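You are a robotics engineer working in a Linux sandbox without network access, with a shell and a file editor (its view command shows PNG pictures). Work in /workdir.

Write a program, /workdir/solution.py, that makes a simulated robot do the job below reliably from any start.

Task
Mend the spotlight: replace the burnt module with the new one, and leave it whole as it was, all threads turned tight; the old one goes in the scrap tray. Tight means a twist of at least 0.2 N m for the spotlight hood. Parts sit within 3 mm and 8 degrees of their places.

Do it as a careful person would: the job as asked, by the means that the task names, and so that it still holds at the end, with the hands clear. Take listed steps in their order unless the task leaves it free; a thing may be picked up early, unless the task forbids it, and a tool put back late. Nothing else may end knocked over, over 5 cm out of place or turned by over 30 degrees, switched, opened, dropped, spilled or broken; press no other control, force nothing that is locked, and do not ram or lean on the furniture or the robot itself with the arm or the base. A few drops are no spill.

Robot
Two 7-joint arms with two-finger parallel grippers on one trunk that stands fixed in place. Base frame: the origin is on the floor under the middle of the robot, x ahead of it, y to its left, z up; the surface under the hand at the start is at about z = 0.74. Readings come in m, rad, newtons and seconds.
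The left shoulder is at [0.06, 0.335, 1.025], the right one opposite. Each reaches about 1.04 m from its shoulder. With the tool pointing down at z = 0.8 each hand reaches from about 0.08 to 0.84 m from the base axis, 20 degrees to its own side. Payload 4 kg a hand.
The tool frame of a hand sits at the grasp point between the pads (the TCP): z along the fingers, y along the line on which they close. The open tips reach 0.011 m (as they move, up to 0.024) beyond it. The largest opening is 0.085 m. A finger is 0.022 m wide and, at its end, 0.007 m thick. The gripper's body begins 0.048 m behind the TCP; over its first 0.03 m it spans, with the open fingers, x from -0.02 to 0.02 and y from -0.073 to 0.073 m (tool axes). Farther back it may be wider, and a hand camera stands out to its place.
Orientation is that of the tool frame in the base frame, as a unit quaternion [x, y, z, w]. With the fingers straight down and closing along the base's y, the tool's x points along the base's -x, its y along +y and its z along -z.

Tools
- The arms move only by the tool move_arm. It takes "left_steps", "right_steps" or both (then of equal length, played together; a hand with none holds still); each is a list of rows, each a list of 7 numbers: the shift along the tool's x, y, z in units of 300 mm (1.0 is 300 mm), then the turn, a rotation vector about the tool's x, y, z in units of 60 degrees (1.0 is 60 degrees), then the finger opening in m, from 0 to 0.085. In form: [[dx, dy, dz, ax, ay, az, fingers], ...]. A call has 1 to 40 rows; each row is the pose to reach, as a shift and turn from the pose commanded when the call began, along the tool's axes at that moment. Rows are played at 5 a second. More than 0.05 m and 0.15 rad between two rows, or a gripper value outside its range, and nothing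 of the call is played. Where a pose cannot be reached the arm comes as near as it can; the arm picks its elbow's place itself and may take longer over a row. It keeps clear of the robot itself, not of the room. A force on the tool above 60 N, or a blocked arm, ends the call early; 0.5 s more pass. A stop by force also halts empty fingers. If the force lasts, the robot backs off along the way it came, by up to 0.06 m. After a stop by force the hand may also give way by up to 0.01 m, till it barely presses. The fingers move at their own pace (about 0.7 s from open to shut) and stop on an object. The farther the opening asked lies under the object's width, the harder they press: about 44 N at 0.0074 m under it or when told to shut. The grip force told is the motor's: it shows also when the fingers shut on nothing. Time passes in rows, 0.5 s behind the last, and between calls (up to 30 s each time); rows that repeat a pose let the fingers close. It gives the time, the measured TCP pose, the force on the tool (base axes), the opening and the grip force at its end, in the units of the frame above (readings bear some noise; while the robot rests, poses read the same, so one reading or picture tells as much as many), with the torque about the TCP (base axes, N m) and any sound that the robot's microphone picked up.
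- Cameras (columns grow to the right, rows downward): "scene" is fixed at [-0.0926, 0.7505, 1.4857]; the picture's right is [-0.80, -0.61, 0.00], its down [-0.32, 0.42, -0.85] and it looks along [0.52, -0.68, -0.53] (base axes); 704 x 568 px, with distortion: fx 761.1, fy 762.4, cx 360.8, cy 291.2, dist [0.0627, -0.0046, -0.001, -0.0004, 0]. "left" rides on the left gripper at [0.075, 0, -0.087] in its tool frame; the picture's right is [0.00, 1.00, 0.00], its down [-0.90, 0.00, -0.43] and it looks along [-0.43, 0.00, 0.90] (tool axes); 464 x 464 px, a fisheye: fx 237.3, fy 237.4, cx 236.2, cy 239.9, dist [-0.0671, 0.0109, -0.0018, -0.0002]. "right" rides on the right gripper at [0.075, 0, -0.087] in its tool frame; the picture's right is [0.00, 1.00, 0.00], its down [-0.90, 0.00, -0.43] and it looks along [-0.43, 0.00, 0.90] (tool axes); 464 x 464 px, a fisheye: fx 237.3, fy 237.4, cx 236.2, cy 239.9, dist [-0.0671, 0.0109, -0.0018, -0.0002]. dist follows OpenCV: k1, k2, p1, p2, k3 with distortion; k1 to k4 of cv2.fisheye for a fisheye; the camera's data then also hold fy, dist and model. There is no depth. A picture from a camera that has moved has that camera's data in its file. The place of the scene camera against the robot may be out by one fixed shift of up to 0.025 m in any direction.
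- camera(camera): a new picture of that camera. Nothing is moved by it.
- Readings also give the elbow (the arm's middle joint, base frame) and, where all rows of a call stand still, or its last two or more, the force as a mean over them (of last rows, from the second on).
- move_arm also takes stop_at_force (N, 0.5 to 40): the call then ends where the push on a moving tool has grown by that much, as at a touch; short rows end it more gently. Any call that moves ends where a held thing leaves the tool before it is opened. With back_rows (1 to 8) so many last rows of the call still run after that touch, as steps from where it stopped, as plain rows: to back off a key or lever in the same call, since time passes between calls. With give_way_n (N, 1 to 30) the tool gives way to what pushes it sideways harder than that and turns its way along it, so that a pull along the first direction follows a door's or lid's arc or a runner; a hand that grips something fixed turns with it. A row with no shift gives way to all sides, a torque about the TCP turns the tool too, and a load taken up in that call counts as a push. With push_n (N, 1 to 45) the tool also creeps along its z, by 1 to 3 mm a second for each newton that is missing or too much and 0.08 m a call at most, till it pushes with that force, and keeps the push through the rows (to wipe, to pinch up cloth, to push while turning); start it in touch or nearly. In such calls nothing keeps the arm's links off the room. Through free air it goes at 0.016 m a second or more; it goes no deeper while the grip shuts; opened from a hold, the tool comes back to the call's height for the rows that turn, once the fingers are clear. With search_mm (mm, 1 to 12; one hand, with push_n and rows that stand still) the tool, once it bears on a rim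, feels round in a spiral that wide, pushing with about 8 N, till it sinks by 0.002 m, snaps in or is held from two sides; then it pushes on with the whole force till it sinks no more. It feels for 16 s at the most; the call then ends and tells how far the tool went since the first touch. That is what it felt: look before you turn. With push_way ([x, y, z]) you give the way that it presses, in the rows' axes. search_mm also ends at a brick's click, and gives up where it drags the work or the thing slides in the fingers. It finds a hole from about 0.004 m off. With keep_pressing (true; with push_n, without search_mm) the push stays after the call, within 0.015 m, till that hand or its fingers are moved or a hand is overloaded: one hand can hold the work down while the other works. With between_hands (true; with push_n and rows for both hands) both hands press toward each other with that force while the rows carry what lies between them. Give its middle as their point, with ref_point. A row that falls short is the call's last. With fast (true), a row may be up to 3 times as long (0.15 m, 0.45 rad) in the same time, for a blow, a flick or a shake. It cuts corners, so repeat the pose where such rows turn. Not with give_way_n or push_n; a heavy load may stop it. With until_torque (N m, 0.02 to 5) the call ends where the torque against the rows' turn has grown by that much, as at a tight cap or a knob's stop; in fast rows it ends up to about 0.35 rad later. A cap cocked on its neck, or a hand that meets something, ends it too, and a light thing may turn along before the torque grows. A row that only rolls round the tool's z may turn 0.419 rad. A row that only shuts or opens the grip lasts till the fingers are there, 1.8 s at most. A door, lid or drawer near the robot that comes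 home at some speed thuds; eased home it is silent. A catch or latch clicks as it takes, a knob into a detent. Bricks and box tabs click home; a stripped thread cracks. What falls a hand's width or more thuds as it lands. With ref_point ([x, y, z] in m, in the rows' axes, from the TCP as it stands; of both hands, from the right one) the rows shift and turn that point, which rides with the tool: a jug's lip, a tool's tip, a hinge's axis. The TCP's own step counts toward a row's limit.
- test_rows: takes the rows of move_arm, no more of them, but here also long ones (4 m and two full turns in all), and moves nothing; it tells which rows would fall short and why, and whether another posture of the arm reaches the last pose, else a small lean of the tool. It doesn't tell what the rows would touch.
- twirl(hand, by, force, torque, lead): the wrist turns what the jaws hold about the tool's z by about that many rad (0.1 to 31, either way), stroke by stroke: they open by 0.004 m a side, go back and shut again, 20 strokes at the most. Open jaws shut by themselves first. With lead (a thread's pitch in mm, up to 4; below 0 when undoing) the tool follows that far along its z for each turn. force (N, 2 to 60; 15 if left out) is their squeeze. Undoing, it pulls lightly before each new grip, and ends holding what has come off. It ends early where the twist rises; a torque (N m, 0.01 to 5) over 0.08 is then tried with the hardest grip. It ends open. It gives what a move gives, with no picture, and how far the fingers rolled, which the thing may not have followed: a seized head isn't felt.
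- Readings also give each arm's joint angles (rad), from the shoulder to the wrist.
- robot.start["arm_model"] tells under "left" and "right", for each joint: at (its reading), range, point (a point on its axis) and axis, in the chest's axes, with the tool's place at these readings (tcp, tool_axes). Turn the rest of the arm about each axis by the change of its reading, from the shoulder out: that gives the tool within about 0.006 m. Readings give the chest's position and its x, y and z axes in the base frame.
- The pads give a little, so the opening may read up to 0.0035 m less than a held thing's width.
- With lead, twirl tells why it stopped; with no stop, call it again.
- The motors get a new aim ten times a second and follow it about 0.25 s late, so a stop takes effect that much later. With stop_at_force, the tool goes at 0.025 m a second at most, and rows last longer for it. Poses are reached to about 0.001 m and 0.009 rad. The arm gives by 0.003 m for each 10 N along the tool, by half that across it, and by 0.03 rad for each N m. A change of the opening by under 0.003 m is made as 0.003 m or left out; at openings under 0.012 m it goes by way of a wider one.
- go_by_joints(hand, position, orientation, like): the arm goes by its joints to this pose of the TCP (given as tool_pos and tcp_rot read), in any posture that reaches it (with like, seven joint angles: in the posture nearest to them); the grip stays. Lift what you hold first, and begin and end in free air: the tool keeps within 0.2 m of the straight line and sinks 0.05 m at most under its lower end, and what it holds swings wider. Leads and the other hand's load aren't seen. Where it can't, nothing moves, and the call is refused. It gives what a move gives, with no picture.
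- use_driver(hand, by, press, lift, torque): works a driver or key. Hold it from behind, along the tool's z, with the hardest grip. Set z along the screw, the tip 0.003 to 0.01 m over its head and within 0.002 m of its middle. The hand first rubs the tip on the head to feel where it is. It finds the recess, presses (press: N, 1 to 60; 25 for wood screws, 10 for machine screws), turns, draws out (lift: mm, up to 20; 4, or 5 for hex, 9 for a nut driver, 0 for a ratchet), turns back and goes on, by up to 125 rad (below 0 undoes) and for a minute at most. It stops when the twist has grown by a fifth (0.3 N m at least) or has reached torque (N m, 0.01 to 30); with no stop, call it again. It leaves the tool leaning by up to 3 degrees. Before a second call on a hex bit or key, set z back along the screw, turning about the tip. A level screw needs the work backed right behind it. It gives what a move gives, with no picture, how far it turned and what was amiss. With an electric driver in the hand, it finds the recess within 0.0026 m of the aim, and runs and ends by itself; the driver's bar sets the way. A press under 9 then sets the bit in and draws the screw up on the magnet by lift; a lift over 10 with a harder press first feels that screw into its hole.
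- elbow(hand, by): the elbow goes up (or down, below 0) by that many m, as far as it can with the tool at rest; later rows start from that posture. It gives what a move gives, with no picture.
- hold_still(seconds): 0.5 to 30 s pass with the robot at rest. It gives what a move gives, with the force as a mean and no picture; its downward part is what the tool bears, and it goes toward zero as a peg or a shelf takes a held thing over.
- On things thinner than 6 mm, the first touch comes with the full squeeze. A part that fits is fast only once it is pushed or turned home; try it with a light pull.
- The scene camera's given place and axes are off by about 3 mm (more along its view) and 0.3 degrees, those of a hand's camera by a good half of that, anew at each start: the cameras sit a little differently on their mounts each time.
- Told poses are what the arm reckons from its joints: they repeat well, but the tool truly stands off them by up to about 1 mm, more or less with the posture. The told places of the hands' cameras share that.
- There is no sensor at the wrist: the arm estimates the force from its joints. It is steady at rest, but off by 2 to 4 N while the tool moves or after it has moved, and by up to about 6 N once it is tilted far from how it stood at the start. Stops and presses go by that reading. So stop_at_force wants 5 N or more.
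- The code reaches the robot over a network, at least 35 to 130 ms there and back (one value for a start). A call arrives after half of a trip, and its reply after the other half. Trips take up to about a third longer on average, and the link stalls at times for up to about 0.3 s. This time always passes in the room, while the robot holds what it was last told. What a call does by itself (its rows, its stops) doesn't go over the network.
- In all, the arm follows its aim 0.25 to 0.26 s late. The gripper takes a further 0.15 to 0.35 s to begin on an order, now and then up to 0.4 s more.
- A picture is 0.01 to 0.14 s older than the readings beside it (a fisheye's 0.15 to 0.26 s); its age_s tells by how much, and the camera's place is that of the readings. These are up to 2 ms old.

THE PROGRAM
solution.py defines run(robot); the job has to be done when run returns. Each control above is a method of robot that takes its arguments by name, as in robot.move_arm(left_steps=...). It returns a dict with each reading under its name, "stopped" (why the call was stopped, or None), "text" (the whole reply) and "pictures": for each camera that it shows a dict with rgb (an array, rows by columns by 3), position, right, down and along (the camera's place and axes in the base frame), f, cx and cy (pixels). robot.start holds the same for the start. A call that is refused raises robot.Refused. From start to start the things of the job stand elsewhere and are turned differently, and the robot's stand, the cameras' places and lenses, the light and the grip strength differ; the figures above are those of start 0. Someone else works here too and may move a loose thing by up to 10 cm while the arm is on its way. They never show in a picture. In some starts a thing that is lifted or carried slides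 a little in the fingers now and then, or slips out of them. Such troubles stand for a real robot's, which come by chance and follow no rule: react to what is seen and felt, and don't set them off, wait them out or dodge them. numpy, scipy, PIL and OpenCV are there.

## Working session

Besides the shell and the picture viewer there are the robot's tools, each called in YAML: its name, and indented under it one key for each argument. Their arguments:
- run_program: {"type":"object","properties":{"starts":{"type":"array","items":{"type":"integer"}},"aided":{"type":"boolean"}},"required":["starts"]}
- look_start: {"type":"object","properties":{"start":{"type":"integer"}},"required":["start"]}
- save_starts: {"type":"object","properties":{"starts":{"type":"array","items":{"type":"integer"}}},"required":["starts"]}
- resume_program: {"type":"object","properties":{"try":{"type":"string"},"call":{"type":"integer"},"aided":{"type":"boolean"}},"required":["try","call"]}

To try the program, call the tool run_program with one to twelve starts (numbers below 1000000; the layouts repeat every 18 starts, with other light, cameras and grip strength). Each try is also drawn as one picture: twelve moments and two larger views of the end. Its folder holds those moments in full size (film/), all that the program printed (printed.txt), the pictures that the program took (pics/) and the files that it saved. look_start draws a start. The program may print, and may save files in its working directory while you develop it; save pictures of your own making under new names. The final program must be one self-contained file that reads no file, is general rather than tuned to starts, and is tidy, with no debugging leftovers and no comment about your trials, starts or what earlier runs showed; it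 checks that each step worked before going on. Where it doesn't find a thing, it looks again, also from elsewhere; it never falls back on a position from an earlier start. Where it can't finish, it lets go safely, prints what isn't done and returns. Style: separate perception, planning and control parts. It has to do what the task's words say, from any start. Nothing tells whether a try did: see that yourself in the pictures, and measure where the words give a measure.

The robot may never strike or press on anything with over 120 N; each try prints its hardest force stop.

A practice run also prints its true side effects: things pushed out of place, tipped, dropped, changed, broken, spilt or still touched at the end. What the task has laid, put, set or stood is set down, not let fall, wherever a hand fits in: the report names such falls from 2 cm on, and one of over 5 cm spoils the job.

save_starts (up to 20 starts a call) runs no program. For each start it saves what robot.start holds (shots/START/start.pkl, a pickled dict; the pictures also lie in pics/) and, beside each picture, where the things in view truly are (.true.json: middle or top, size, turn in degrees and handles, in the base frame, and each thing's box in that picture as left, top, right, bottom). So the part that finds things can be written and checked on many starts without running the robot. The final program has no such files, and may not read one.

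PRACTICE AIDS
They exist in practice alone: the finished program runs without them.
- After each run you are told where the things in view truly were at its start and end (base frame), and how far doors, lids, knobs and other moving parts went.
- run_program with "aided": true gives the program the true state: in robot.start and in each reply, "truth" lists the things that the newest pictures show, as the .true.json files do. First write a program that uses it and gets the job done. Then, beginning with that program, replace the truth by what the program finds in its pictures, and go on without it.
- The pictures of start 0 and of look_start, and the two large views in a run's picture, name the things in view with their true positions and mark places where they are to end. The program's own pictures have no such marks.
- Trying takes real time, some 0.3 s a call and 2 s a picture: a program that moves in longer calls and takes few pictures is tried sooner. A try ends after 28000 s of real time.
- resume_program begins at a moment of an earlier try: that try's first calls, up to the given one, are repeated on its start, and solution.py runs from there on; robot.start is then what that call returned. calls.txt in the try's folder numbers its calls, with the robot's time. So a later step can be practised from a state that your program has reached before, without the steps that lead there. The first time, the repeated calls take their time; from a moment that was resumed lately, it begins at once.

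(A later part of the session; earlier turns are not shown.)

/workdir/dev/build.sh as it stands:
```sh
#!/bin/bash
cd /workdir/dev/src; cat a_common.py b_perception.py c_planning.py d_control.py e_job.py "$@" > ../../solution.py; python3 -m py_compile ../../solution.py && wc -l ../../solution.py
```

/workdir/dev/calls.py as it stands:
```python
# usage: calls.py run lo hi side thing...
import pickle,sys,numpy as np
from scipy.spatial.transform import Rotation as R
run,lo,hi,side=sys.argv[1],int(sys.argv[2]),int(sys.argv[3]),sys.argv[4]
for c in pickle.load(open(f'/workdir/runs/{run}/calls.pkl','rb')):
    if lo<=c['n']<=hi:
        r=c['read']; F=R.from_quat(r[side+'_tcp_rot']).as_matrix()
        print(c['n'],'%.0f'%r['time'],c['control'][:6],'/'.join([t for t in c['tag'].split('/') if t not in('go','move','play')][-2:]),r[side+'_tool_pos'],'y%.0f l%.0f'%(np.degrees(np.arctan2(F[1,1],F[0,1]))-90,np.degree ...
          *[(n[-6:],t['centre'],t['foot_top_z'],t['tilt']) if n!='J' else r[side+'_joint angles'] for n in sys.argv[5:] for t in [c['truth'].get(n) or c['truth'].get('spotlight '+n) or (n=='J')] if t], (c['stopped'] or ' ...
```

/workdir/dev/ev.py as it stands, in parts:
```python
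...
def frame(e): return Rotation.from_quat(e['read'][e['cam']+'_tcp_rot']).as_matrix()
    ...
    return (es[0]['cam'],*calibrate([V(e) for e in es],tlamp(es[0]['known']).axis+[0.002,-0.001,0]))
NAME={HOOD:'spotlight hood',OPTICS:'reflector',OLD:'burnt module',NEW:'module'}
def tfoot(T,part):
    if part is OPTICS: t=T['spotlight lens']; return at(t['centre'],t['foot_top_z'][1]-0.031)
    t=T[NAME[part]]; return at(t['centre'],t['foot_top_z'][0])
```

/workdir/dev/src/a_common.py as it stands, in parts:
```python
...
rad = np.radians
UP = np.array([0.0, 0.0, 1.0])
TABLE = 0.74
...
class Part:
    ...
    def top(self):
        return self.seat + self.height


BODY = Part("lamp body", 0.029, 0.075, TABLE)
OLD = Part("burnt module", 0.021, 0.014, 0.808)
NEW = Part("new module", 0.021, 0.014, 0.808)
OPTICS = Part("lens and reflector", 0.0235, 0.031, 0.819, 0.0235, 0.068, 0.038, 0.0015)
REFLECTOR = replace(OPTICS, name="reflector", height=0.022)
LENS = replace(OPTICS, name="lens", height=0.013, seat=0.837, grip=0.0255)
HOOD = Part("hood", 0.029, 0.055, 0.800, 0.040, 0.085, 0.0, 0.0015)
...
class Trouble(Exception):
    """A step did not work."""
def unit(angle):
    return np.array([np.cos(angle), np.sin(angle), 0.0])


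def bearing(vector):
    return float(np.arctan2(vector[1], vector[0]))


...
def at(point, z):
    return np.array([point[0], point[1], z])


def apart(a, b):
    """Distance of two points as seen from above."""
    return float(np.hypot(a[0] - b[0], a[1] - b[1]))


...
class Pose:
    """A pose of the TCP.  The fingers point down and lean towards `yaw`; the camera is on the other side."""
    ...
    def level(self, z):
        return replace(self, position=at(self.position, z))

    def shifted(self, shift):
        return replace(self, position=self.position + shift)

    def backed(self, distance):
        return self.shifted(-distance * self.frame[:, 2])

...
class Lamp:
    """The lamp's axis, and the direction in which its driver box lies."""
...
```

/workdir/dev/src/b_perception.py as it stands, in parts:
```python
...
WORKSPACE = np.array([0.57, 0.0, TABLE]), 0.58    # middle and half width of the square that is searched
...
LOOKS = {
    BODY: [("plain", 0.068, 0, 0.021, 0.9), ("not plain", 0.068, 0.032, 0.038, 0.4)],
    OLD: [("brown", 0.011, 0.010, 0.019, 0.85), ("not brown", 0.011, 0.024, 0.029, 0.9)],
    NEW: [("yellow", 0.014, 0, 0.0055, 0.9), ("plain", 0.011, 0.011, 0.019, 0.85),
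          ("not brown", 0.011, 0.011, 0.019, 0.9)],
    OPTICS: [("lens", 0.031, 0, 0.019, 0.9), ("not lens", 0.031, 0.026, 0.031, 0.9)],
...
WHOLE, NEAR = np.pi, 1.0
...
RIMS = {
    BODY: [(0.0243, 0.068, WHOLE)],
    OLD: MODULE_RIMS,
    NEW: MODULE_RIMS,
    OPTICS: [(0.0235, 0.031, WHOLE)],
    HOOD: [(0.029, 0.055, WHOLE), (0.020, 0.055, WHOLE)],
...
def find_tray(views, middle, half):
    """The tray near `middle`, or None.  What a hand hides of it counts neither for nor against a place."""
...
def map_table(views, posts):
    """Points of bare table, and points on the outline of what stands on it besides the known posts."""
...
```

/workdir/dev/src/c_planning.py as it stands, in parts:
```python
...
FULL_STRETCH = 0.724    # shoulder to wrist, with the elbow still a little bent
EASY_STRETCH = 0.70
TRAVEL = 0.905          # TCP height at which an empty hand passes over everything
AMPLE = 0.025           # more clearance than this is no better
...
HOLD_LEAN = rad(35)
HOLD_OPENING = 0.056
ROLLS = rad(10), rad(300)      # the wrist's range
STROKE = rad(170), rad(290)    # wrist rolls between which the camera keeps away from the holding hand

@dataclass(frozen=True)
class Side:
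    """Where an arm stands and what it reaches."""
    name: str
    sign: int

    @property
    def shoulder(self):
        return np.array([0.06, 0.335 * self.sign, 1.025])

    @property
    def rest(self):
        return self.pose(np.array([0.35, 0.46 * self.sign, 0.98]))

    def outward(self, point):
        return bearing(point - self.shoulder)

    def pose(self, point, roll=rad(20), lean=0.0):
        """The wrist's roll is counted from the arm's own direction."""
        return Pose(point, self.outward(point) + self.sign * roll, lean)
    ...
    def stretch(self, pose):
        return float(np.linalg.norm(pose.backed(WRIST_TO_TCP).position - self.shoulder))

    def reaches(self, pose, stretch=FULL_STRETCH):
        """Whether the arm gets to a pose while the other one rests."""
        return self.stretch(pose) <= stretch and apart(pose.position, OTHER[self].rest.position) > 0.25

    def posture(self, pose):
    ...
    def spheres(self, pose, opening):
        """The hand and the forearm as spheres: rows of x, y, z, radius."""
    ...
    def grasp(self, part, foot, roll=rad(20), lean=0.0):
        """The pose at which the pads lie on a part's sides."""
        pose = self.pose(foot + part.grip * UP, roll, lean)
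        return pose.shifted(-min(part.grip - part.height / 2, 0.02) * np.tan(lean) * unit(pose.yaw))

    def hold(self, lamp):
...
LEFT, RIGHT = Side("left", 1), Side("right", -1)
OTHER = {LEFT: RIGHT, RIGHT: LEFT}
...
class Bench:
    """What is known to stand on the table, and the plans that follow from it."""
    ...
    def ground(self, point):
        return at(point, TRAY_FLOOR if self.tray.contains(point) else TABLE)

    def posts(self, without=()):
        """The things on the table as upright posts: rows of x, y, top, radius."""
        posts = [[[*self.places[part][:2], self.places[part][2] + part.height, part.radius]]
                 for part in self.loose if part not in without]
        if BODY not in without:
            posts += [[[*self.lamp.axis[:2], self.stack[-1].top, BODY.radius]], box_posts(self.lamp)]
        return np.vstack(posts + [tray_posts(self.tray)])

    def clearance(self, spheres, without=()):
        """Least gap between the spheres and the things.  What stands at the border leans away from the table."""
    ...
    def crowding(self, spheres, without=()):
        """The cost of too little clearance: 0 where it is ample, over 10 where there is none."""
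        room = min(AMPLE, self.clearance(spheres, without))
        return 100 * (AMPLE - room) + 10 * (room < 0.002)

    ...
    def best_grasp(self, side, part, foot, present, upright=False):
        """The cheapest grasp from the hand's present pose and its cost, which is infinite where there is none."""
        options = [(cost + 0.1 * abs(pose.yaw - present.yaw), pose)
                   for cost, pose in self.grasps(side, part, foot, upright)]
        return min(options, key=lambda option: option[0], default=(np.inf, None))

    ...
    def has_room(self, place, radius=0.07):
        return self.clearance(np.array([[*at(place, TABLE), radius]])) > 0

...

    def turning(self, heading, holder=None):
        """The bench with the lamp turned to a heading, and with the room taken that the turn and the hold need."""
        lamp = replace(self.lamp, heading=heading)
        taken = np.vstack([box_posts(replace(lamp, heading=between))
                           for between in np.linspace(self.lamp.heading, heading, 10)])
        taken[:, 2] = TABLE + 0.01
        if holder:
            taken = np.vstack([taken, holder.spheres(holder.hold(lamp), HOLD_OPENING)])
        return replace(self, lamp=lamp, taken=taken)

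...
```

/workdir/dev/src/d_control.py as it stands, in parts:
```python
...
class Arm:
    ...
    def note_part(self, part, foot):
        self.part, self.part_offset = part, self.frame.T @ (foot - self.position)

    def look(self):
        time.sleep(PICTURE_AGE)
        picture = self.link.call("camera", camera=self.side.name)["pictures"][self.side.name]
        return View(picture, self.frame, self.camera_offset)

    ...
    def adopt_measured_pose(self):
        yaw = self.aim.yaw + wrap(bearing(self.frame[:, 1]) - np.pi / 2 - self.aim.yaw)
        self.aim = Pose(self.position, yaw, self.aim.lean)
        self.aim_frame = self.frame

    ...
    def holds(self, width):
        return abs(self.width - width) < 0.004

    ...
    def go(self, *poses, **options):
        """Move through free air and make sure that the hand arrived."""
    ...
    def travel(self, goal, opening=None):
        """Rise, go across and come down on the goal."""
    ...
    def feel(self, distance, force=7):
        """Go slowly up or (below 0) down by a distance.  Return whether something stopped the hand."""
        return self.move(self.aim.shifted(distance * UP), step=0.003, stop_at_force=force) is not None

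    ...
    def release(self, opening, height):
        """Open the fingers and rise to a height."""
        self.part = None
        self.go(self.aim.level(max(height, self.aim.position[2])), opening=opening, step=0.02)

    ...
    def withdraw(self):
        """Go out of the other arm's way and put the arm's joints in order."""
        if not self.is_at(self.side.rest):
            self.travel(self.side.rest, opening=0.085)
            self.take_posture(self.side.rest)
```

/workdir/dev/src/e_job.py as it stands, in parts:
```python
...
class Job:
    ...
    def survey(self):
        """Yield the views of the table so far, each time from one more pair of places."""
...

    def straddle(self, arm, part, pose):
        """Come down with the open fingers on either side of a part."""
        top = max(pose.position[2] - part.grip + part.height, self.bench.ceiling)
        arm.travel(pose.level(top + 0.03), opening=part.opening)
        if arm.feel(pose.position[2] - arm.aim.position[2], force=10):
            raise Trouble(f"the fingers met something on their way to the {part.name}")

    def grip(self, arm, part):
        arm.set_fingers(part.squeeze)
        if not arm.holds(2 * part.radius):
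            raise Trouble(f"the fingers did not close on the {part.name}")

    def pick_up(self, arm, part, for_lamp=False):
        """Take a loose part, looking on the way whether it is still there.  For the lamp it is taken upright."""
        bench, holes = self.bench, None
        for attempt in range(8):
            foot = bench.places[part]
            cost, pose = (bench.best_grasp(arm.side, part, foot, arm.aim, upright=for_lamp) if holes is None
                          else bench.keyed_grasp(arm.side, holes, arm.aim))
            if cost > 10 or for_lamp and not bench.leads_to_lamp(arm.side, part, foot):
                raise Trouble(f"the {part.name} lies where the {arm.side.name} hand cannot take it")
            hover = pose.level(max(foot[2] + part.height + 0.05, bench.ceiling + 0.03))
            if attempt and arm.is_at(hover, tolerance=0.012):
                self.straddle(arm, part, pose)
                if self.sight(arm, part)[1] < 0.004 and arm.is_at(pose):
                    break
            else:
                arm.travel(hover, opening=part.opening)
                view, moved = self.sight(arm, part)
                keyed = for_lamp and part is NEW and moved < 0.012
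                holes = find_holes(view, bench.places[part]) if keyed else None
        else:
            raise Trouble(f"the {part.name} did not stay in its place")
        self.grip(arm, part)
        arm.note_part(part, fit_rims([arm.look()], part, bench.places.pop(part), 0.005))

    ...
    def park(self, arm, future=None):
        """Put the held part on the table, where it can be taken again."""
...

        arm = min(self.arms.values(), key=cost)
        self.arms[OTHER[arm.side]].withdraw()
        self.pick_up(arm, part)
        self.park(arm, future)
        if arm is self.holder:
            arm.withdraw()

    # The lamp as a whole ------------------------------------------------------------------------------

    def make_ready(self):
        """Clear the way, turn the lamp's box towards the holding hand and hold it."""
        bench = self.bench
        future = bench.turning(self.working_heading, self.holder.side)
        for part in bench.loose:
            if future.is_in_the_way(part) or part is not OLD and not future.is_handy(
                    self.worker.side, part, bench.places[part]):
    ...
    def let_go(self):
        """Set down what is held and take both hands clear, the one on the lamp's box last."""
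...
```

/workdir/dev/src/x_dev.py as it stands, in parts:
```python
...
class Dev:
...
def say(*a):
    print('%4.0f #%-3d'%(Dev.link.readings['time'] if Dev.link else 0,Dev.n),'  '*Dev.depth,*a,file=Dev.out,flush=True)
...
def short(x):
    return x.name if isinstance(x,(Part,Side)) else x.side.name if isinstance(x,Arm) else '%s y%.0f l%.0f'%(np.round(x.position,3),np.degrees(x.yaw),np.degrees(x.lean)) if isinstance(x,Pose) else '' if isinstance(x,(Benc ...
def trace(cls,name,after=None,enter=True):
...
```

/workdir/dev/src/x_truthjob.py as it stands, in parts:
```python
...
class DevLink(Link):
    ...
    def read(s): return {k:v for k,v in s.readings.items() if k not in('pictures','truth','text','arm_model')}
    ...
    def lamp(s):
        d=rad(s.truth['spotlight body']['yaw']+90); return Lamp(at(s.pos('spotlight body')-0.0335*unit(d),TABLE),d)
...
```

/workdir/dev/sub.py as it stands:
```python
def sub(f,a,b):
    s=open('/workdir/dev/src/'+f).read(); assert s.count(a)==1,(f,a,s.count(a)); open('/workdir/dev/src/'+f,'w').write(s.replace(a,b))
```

```bash
cd /workdir; python3 - <<'E'
exec(open('dev/sub.py').read())
sub('a_common.py','''@dataclass(frozen=True)
class Tray:''','''@dataclass(frozen=True)
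class Fallen:
    """A part as it has come to rest: its middle, and the direction from its foot to its top."""
    part: Part
    centre: np.ndarray
    axis: np.ndarray

    @property
    def tilt(self):
        return float(np.arccos(np.clip(self.axis[2], -1, 1)))

    @property
    def depth(self):
        """How far it reaches below its middle."""
        return self.part.radius * np.sin(self.tilt) + self.part.height / 2 * abs(self.axis[2])


@dataclass(frozen=True)
class Tray:''')
sub('c_planning.py','''ROLLS = rad(10)''','''TIP_LENGTH, FINGER_WIDTH = 0.022, 0.022    # how far gripping fingers reach beyond the TCP, and how wide they are
TIPPING_LEANS = rad(25), rad(-65)          # the leans at which the hand still keeps clear of the table
ROLLS = rad(10)''')
sub('c_planning.py','''        pose = self.pose(foot + part.grip * UP, roll, lean)
        return pose.shifted(-min(part.grip - part.height / 2, 0.02) * np.tan(lean) * unit(pose.yaw))
''','''        height = max(part.grip, finger_depth(lean))
        pose = self.pose(foot + height * UP, roll, lean)
        return pose.shifted(-min(height - part.height / 2, 0.02) * np.tan(lean) * unit(pose.yaw))
''')
sub('c_planning.py','''@dataclass(frozen=True)
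class Side:''','''def finger_depth(lean):
    """How far leaning fingers reach below the TCP."""
    return TIP_LENGTH * np.cos(lean) + FINGER_WIDTH / 2 * abs(np.sin(lean))


@dataclass(frozen=True)
class Side:''')
sub('c_planning.py','''    def turning(self, heading, holder=None):''','''    def tipping_grasp(self, fallen):
        """The side and the pose at which a fallen part is taken, and the lean at which it is then put down a
        quarter turn nearer to upright.  The hand tips it by raising the camera."""
        flat = fallen.tilt > rad(150)
        lean = TIPPING_LEANS[0] if fallen.tilt > rad(110) else 0.0
        rise = max(0.012, self.ground(fallen.centre)[2] + finger_depth(lean) + 0.001 - fallen.centre[2])
        options = []
        for side in (LEFT, RIGHT):
            top_at_camera = side.roll(Pose(fallen.centre, bearing(-fallen.axis)))
            for roll in np.linspace(*ROLLS, 30) if flat else (top_at_camera + np.array([0, np.pi])) % (2 * np.pi):
                pose = side.pose(fallen.centre, roll, lean).backed(rise / np.cos(lean))
                wrong_way = not flat and unit(pose.yaw) @ fallen.axis > 0
                if roll <= ROLLS[1] and side.reaches(pose.level(TRAVEL)):
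                    cost = (self.crowding(side.spheres(pose, fallen.part.opening), (fallen.part,)) + 4 * wrong_way
                            + 0.2 * abs(roll - rad(60)) + 2 * side.stretch(pose))
                    turn = rad(90) if flat or wrong_way else fallen.tilt - rad(90) * (lean > 0)
                    options.append((cost, side, pose, max(TIPPING_LEANS[1], lean - turn)))
        if not options:
            raise Trouble(f"the {fallen.part.name} has fallen out of reach")
        return min(options, key=lambda option: option[0])[1:]

    def tipping_place(self, side, lean):
        """A pose low over free table at which the hand can lean far over to its own side."""
        for place in sorted(self.bare, key=lambda place: apart(place, [0.44, 0.2 * side.sign])):
            pose = side.pose(at(place, TABLE + 0.025), rad(100), lean)
            if self.has_room(place, 0.09) and self.clearance(side.spheres(pose, 0.085)) > AMPLE:
                return pose
        raise Trouble("there is no room on the table to tip a part over")

    def turning(self, heading, holder=None):''')
sub('e_job.py','''    # The lamp as a whole ---''','''    def tip(self, fallen):
        """Take a fallen part and put it on free table, tipped towards upright.  Return the arm and the place."""
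        bench, part = self.bench, fallen.part
        side, pose, lean = bench.tipping_grasp(fallen)
        arm = self.arms[side]
        self.arms[OTHER[side]].withdraw()
        arm.travel(pose.level(max(bench.ceiling, fallen.centre[2] + fallen.depth) + 0.035), opening=part.opening)
        if arm.feel(pose.position[2] - arm.aim.position[2], force=10):
            raise Trouble(f"the fingers met something on their way to the {part.name}")
        self.grip(arm, part)
        bench.places.pop(part, None)
        goal = bench.tipping_place(side, lean)
        arm.travel(replace(goal.level(TRAVEL), lean=pose.lean))
        arm.go(goal.level(TRAVEL), goal.level(bench.ceiling + 0.06))
        if not arm.holds(2 * part.radius):
            raise Trouble(f"the {part.name} slipped in the fingers")
        for attempt in range(3):
            if arm.position[2] > TABLE + 0.05 or not attempt:
                arm.feel(TABLE + 0.01 - arm.aim.position[2])
        place = arm.position + 0.012 * arm.frame[:, 2]
        arm.release(part.opening, TRAVEL)
        arm.go(replace(arm.aim, lean=0.0))
        return arm, place

    # The lamp as a whole ---''')
E
cat > dev/src/x_states.py <<'E'

NAME[REFLECTOR]='reflector'; NAME[LENS]='spotlight lens'
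def circle3(arm,p):
    vs=[]
    poses=[arm.side.pose(at(p,0.86),r) for r in rad([50,170,290])]
    for pose in poses:
        arm.travel(pose,opening=0.085); vs.append(arm.look())
    return vs
def run(robot):
    Dev.out=open('dev.txt','w')
    try:
        job=Job(robot); Dev.link=job.arms[LEFT].link
        W,H=job.arms[RIGHT],job.arms[LEFT]
        H.aim=replace(H.aim,lean=HOLD_LEAN); H.adopt_measured_pose(); H.opening=0.0
        W.aim=replace(W.aim,yaw=W.side.pose(W.position,rad(170)).yaw); W.adopt_measured_pose()
        job.worker,job.holder=W,H
        W.look()
        H.go(H.aim.backed(0.07),opening=HOLD_OPENING,step=0.02); H.withdraw(); W.withdraw()
        views=next(job.survey())
        T=Dev.known; b=T['spotlight body']
        job.bench=B=Bench(Lamp(tfoot(BODY),rad(b['yaw']+90)),find_tray(views,*WORKSPACE),[BODY],{p:at(tfoot(p),TABLE) for p in (OLD,NEW,OPTICS,HOOD)})
        B.bare,B.border=map_table(views,B.posts())
        job.first_heading=B.lamp.heading
        say(B.places)
        # separate the lens
        f=B.places[OPTICS]; H.withdraw()
        c,pose=B.best_grasp(RIGHT,OPTICS,f,W.aim,upright=True); pose=pose.level(TABLE+0.018+0.0265)
        job.straddle(W,LENS,pose); job.grip(W,LENS); W.note_part(LENS,f+0.018*UP); B.places[REFLECTOR]=B.places.pop(OPTICS)
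        RIMS[LENS]=[(0.0235,0.013,WHOLE)]; LOOKS[LENS]=[("lens",0.013,0,0.019,0.9)]; RIMS[REFLECTOR]=[(0.0235,0.022,WHOLE)]; LOOKS[REFLECTOR]=[("not table",0.022,0.02,0.023,0.9)]
        job.track=lambda views:None
        job.park(W)
        for part in (LENS,REFLECTOR,NEW,HOOD,OLD):
            axis=UP.copy(); arm=W
            for k in range(5):
                if k==0: arm=W; H.withdraw(); p=B.places[part]
                circle3(arm,p); t=Dev.known[NAME[part]]
                say(part.name,k,t['centre'],t['tilt'],t['foot_top_z'],'axis',axis)
                if k==4: break
                # pretend so that it goes round
                tilt=t['tilt']; flat=tilt<30 or tilt>150
                fal=Fallen(part,np.array(t['centre']),-UP if flat else h)
                B.places.pop(part,None)
                try: arm,p=job.tip(fal)
                except Trouble as e: say('T',e); job.let_go(); break
                h=-unit(arm.aim.yaw)
            p=np.array(Dev.known[NAME[part]]['centre']); B.places[part]=at(p,TABLE)
            if part in (LENS,NEW):
                for v in job.survey(): break
    except Exception: traceback.print_exc(file=Dev.out); print('CRASH',traceback.format_exc()[-400:])
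    finally: pickle.dump(Dev.log,open('log.pkl','wb')); pickle.dump(Dev.calls,open('calls.pkl','wb'))
E
sed -i 's/^for n in .find_loose_parts make_ready/for n in '"'"'tip find_loose_parts make_ready/' dev/src/x_dev.py; sed -i 's/isinstance(x,(Bench,list)) else x$/isinstance(x,(Bench,list)) else (x.part.name,x.centre,x.axis) if isinstance(x,Fallen) else x/' dev/src/x_dev.py
sed -i "s/^NAME={HOOD:'spotlight hood',OPTICS:'reflector'/NAME={HOOD:'spotlight hood',OPTICS:'reflector',REFLECTOR:'reflector',LENS:'spotlight lens'/" dev/src/x_dev.py dev/ev.py
dev/build.sh x_dev.py x_states.py; grep -n "inspect lamp body" runs/013_start0/dev.txt runs/014_start4/dev.txt| cut -c1-100; python3 dev/calls.py 013_start0 97 97 right J
```

```text
1578 ../../solution.py
runs/013_start0/dev.txt:23: 219 #97    -> inspect lamp body True dz 0.0 err [ 0.1 -0.6  0. ] off axi
runs/014_start4/dev.txt:25: 262 #109   -> inspect lamp body True dz 0.0 err [0.  0.4 0. ] off axis [
97 219 camera inspect/circle_lamp [0.5388, -0.0628, 0.905] y-20 l0 w 0.0852 0.0 [0.9, 0.9, -3.0] [-0.003, 0.965, -1.136, 1.312, 0.862, 1.382, 1.688] 
```

resume_program:
  try: "runs/013_start0"
  call: 96
  aided: true

```text
start 0: the program ran to its end; ended at 1091 s after 343 calls; force stops 0; side effects: none; picture: runs/016_start0/film.png
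truly, at the start (base frame, m): spotlight body middle [0.549, -0.03, 0.777], turned -18.0 degrees; module middle [0.564, -0.197, 0.747], turned 76.0 degrees; spotlight lens middle [0.538, -0.062, 0.844], turned -18.0 degrees; spotlight hood middle [0.538, -0.062, 0.827], turned -18.0 degrees; scrap tray top [0.547, 0.182, 0.744], turned -100.0 degrees; scrap tray middle [0.547, 0.182, 0.756], turned -100.0 degrees
truly, at the end (base frame, m): spotlight body middle [0.55, -0.031, 0.777], turned -18.0 degrees; reflector middle [0.545, -0.306, 0.751], turned -151.0 degrees; spotlight lens middle [0.442, -0.243, 0.746], turned 26.0 degrees; spotlight hood middle [0.604, -0.17, 0.767], turned 70.0 degrees; burnt module middle [0.374, -0.045, 0.747], turned 21.0 degrees; scrap tray top [0.547, 0.182, 0.744], turned -100.0 degrees; scrap tray middle [0.547, 0.182, 0.756], turned -100.0 degrees
```

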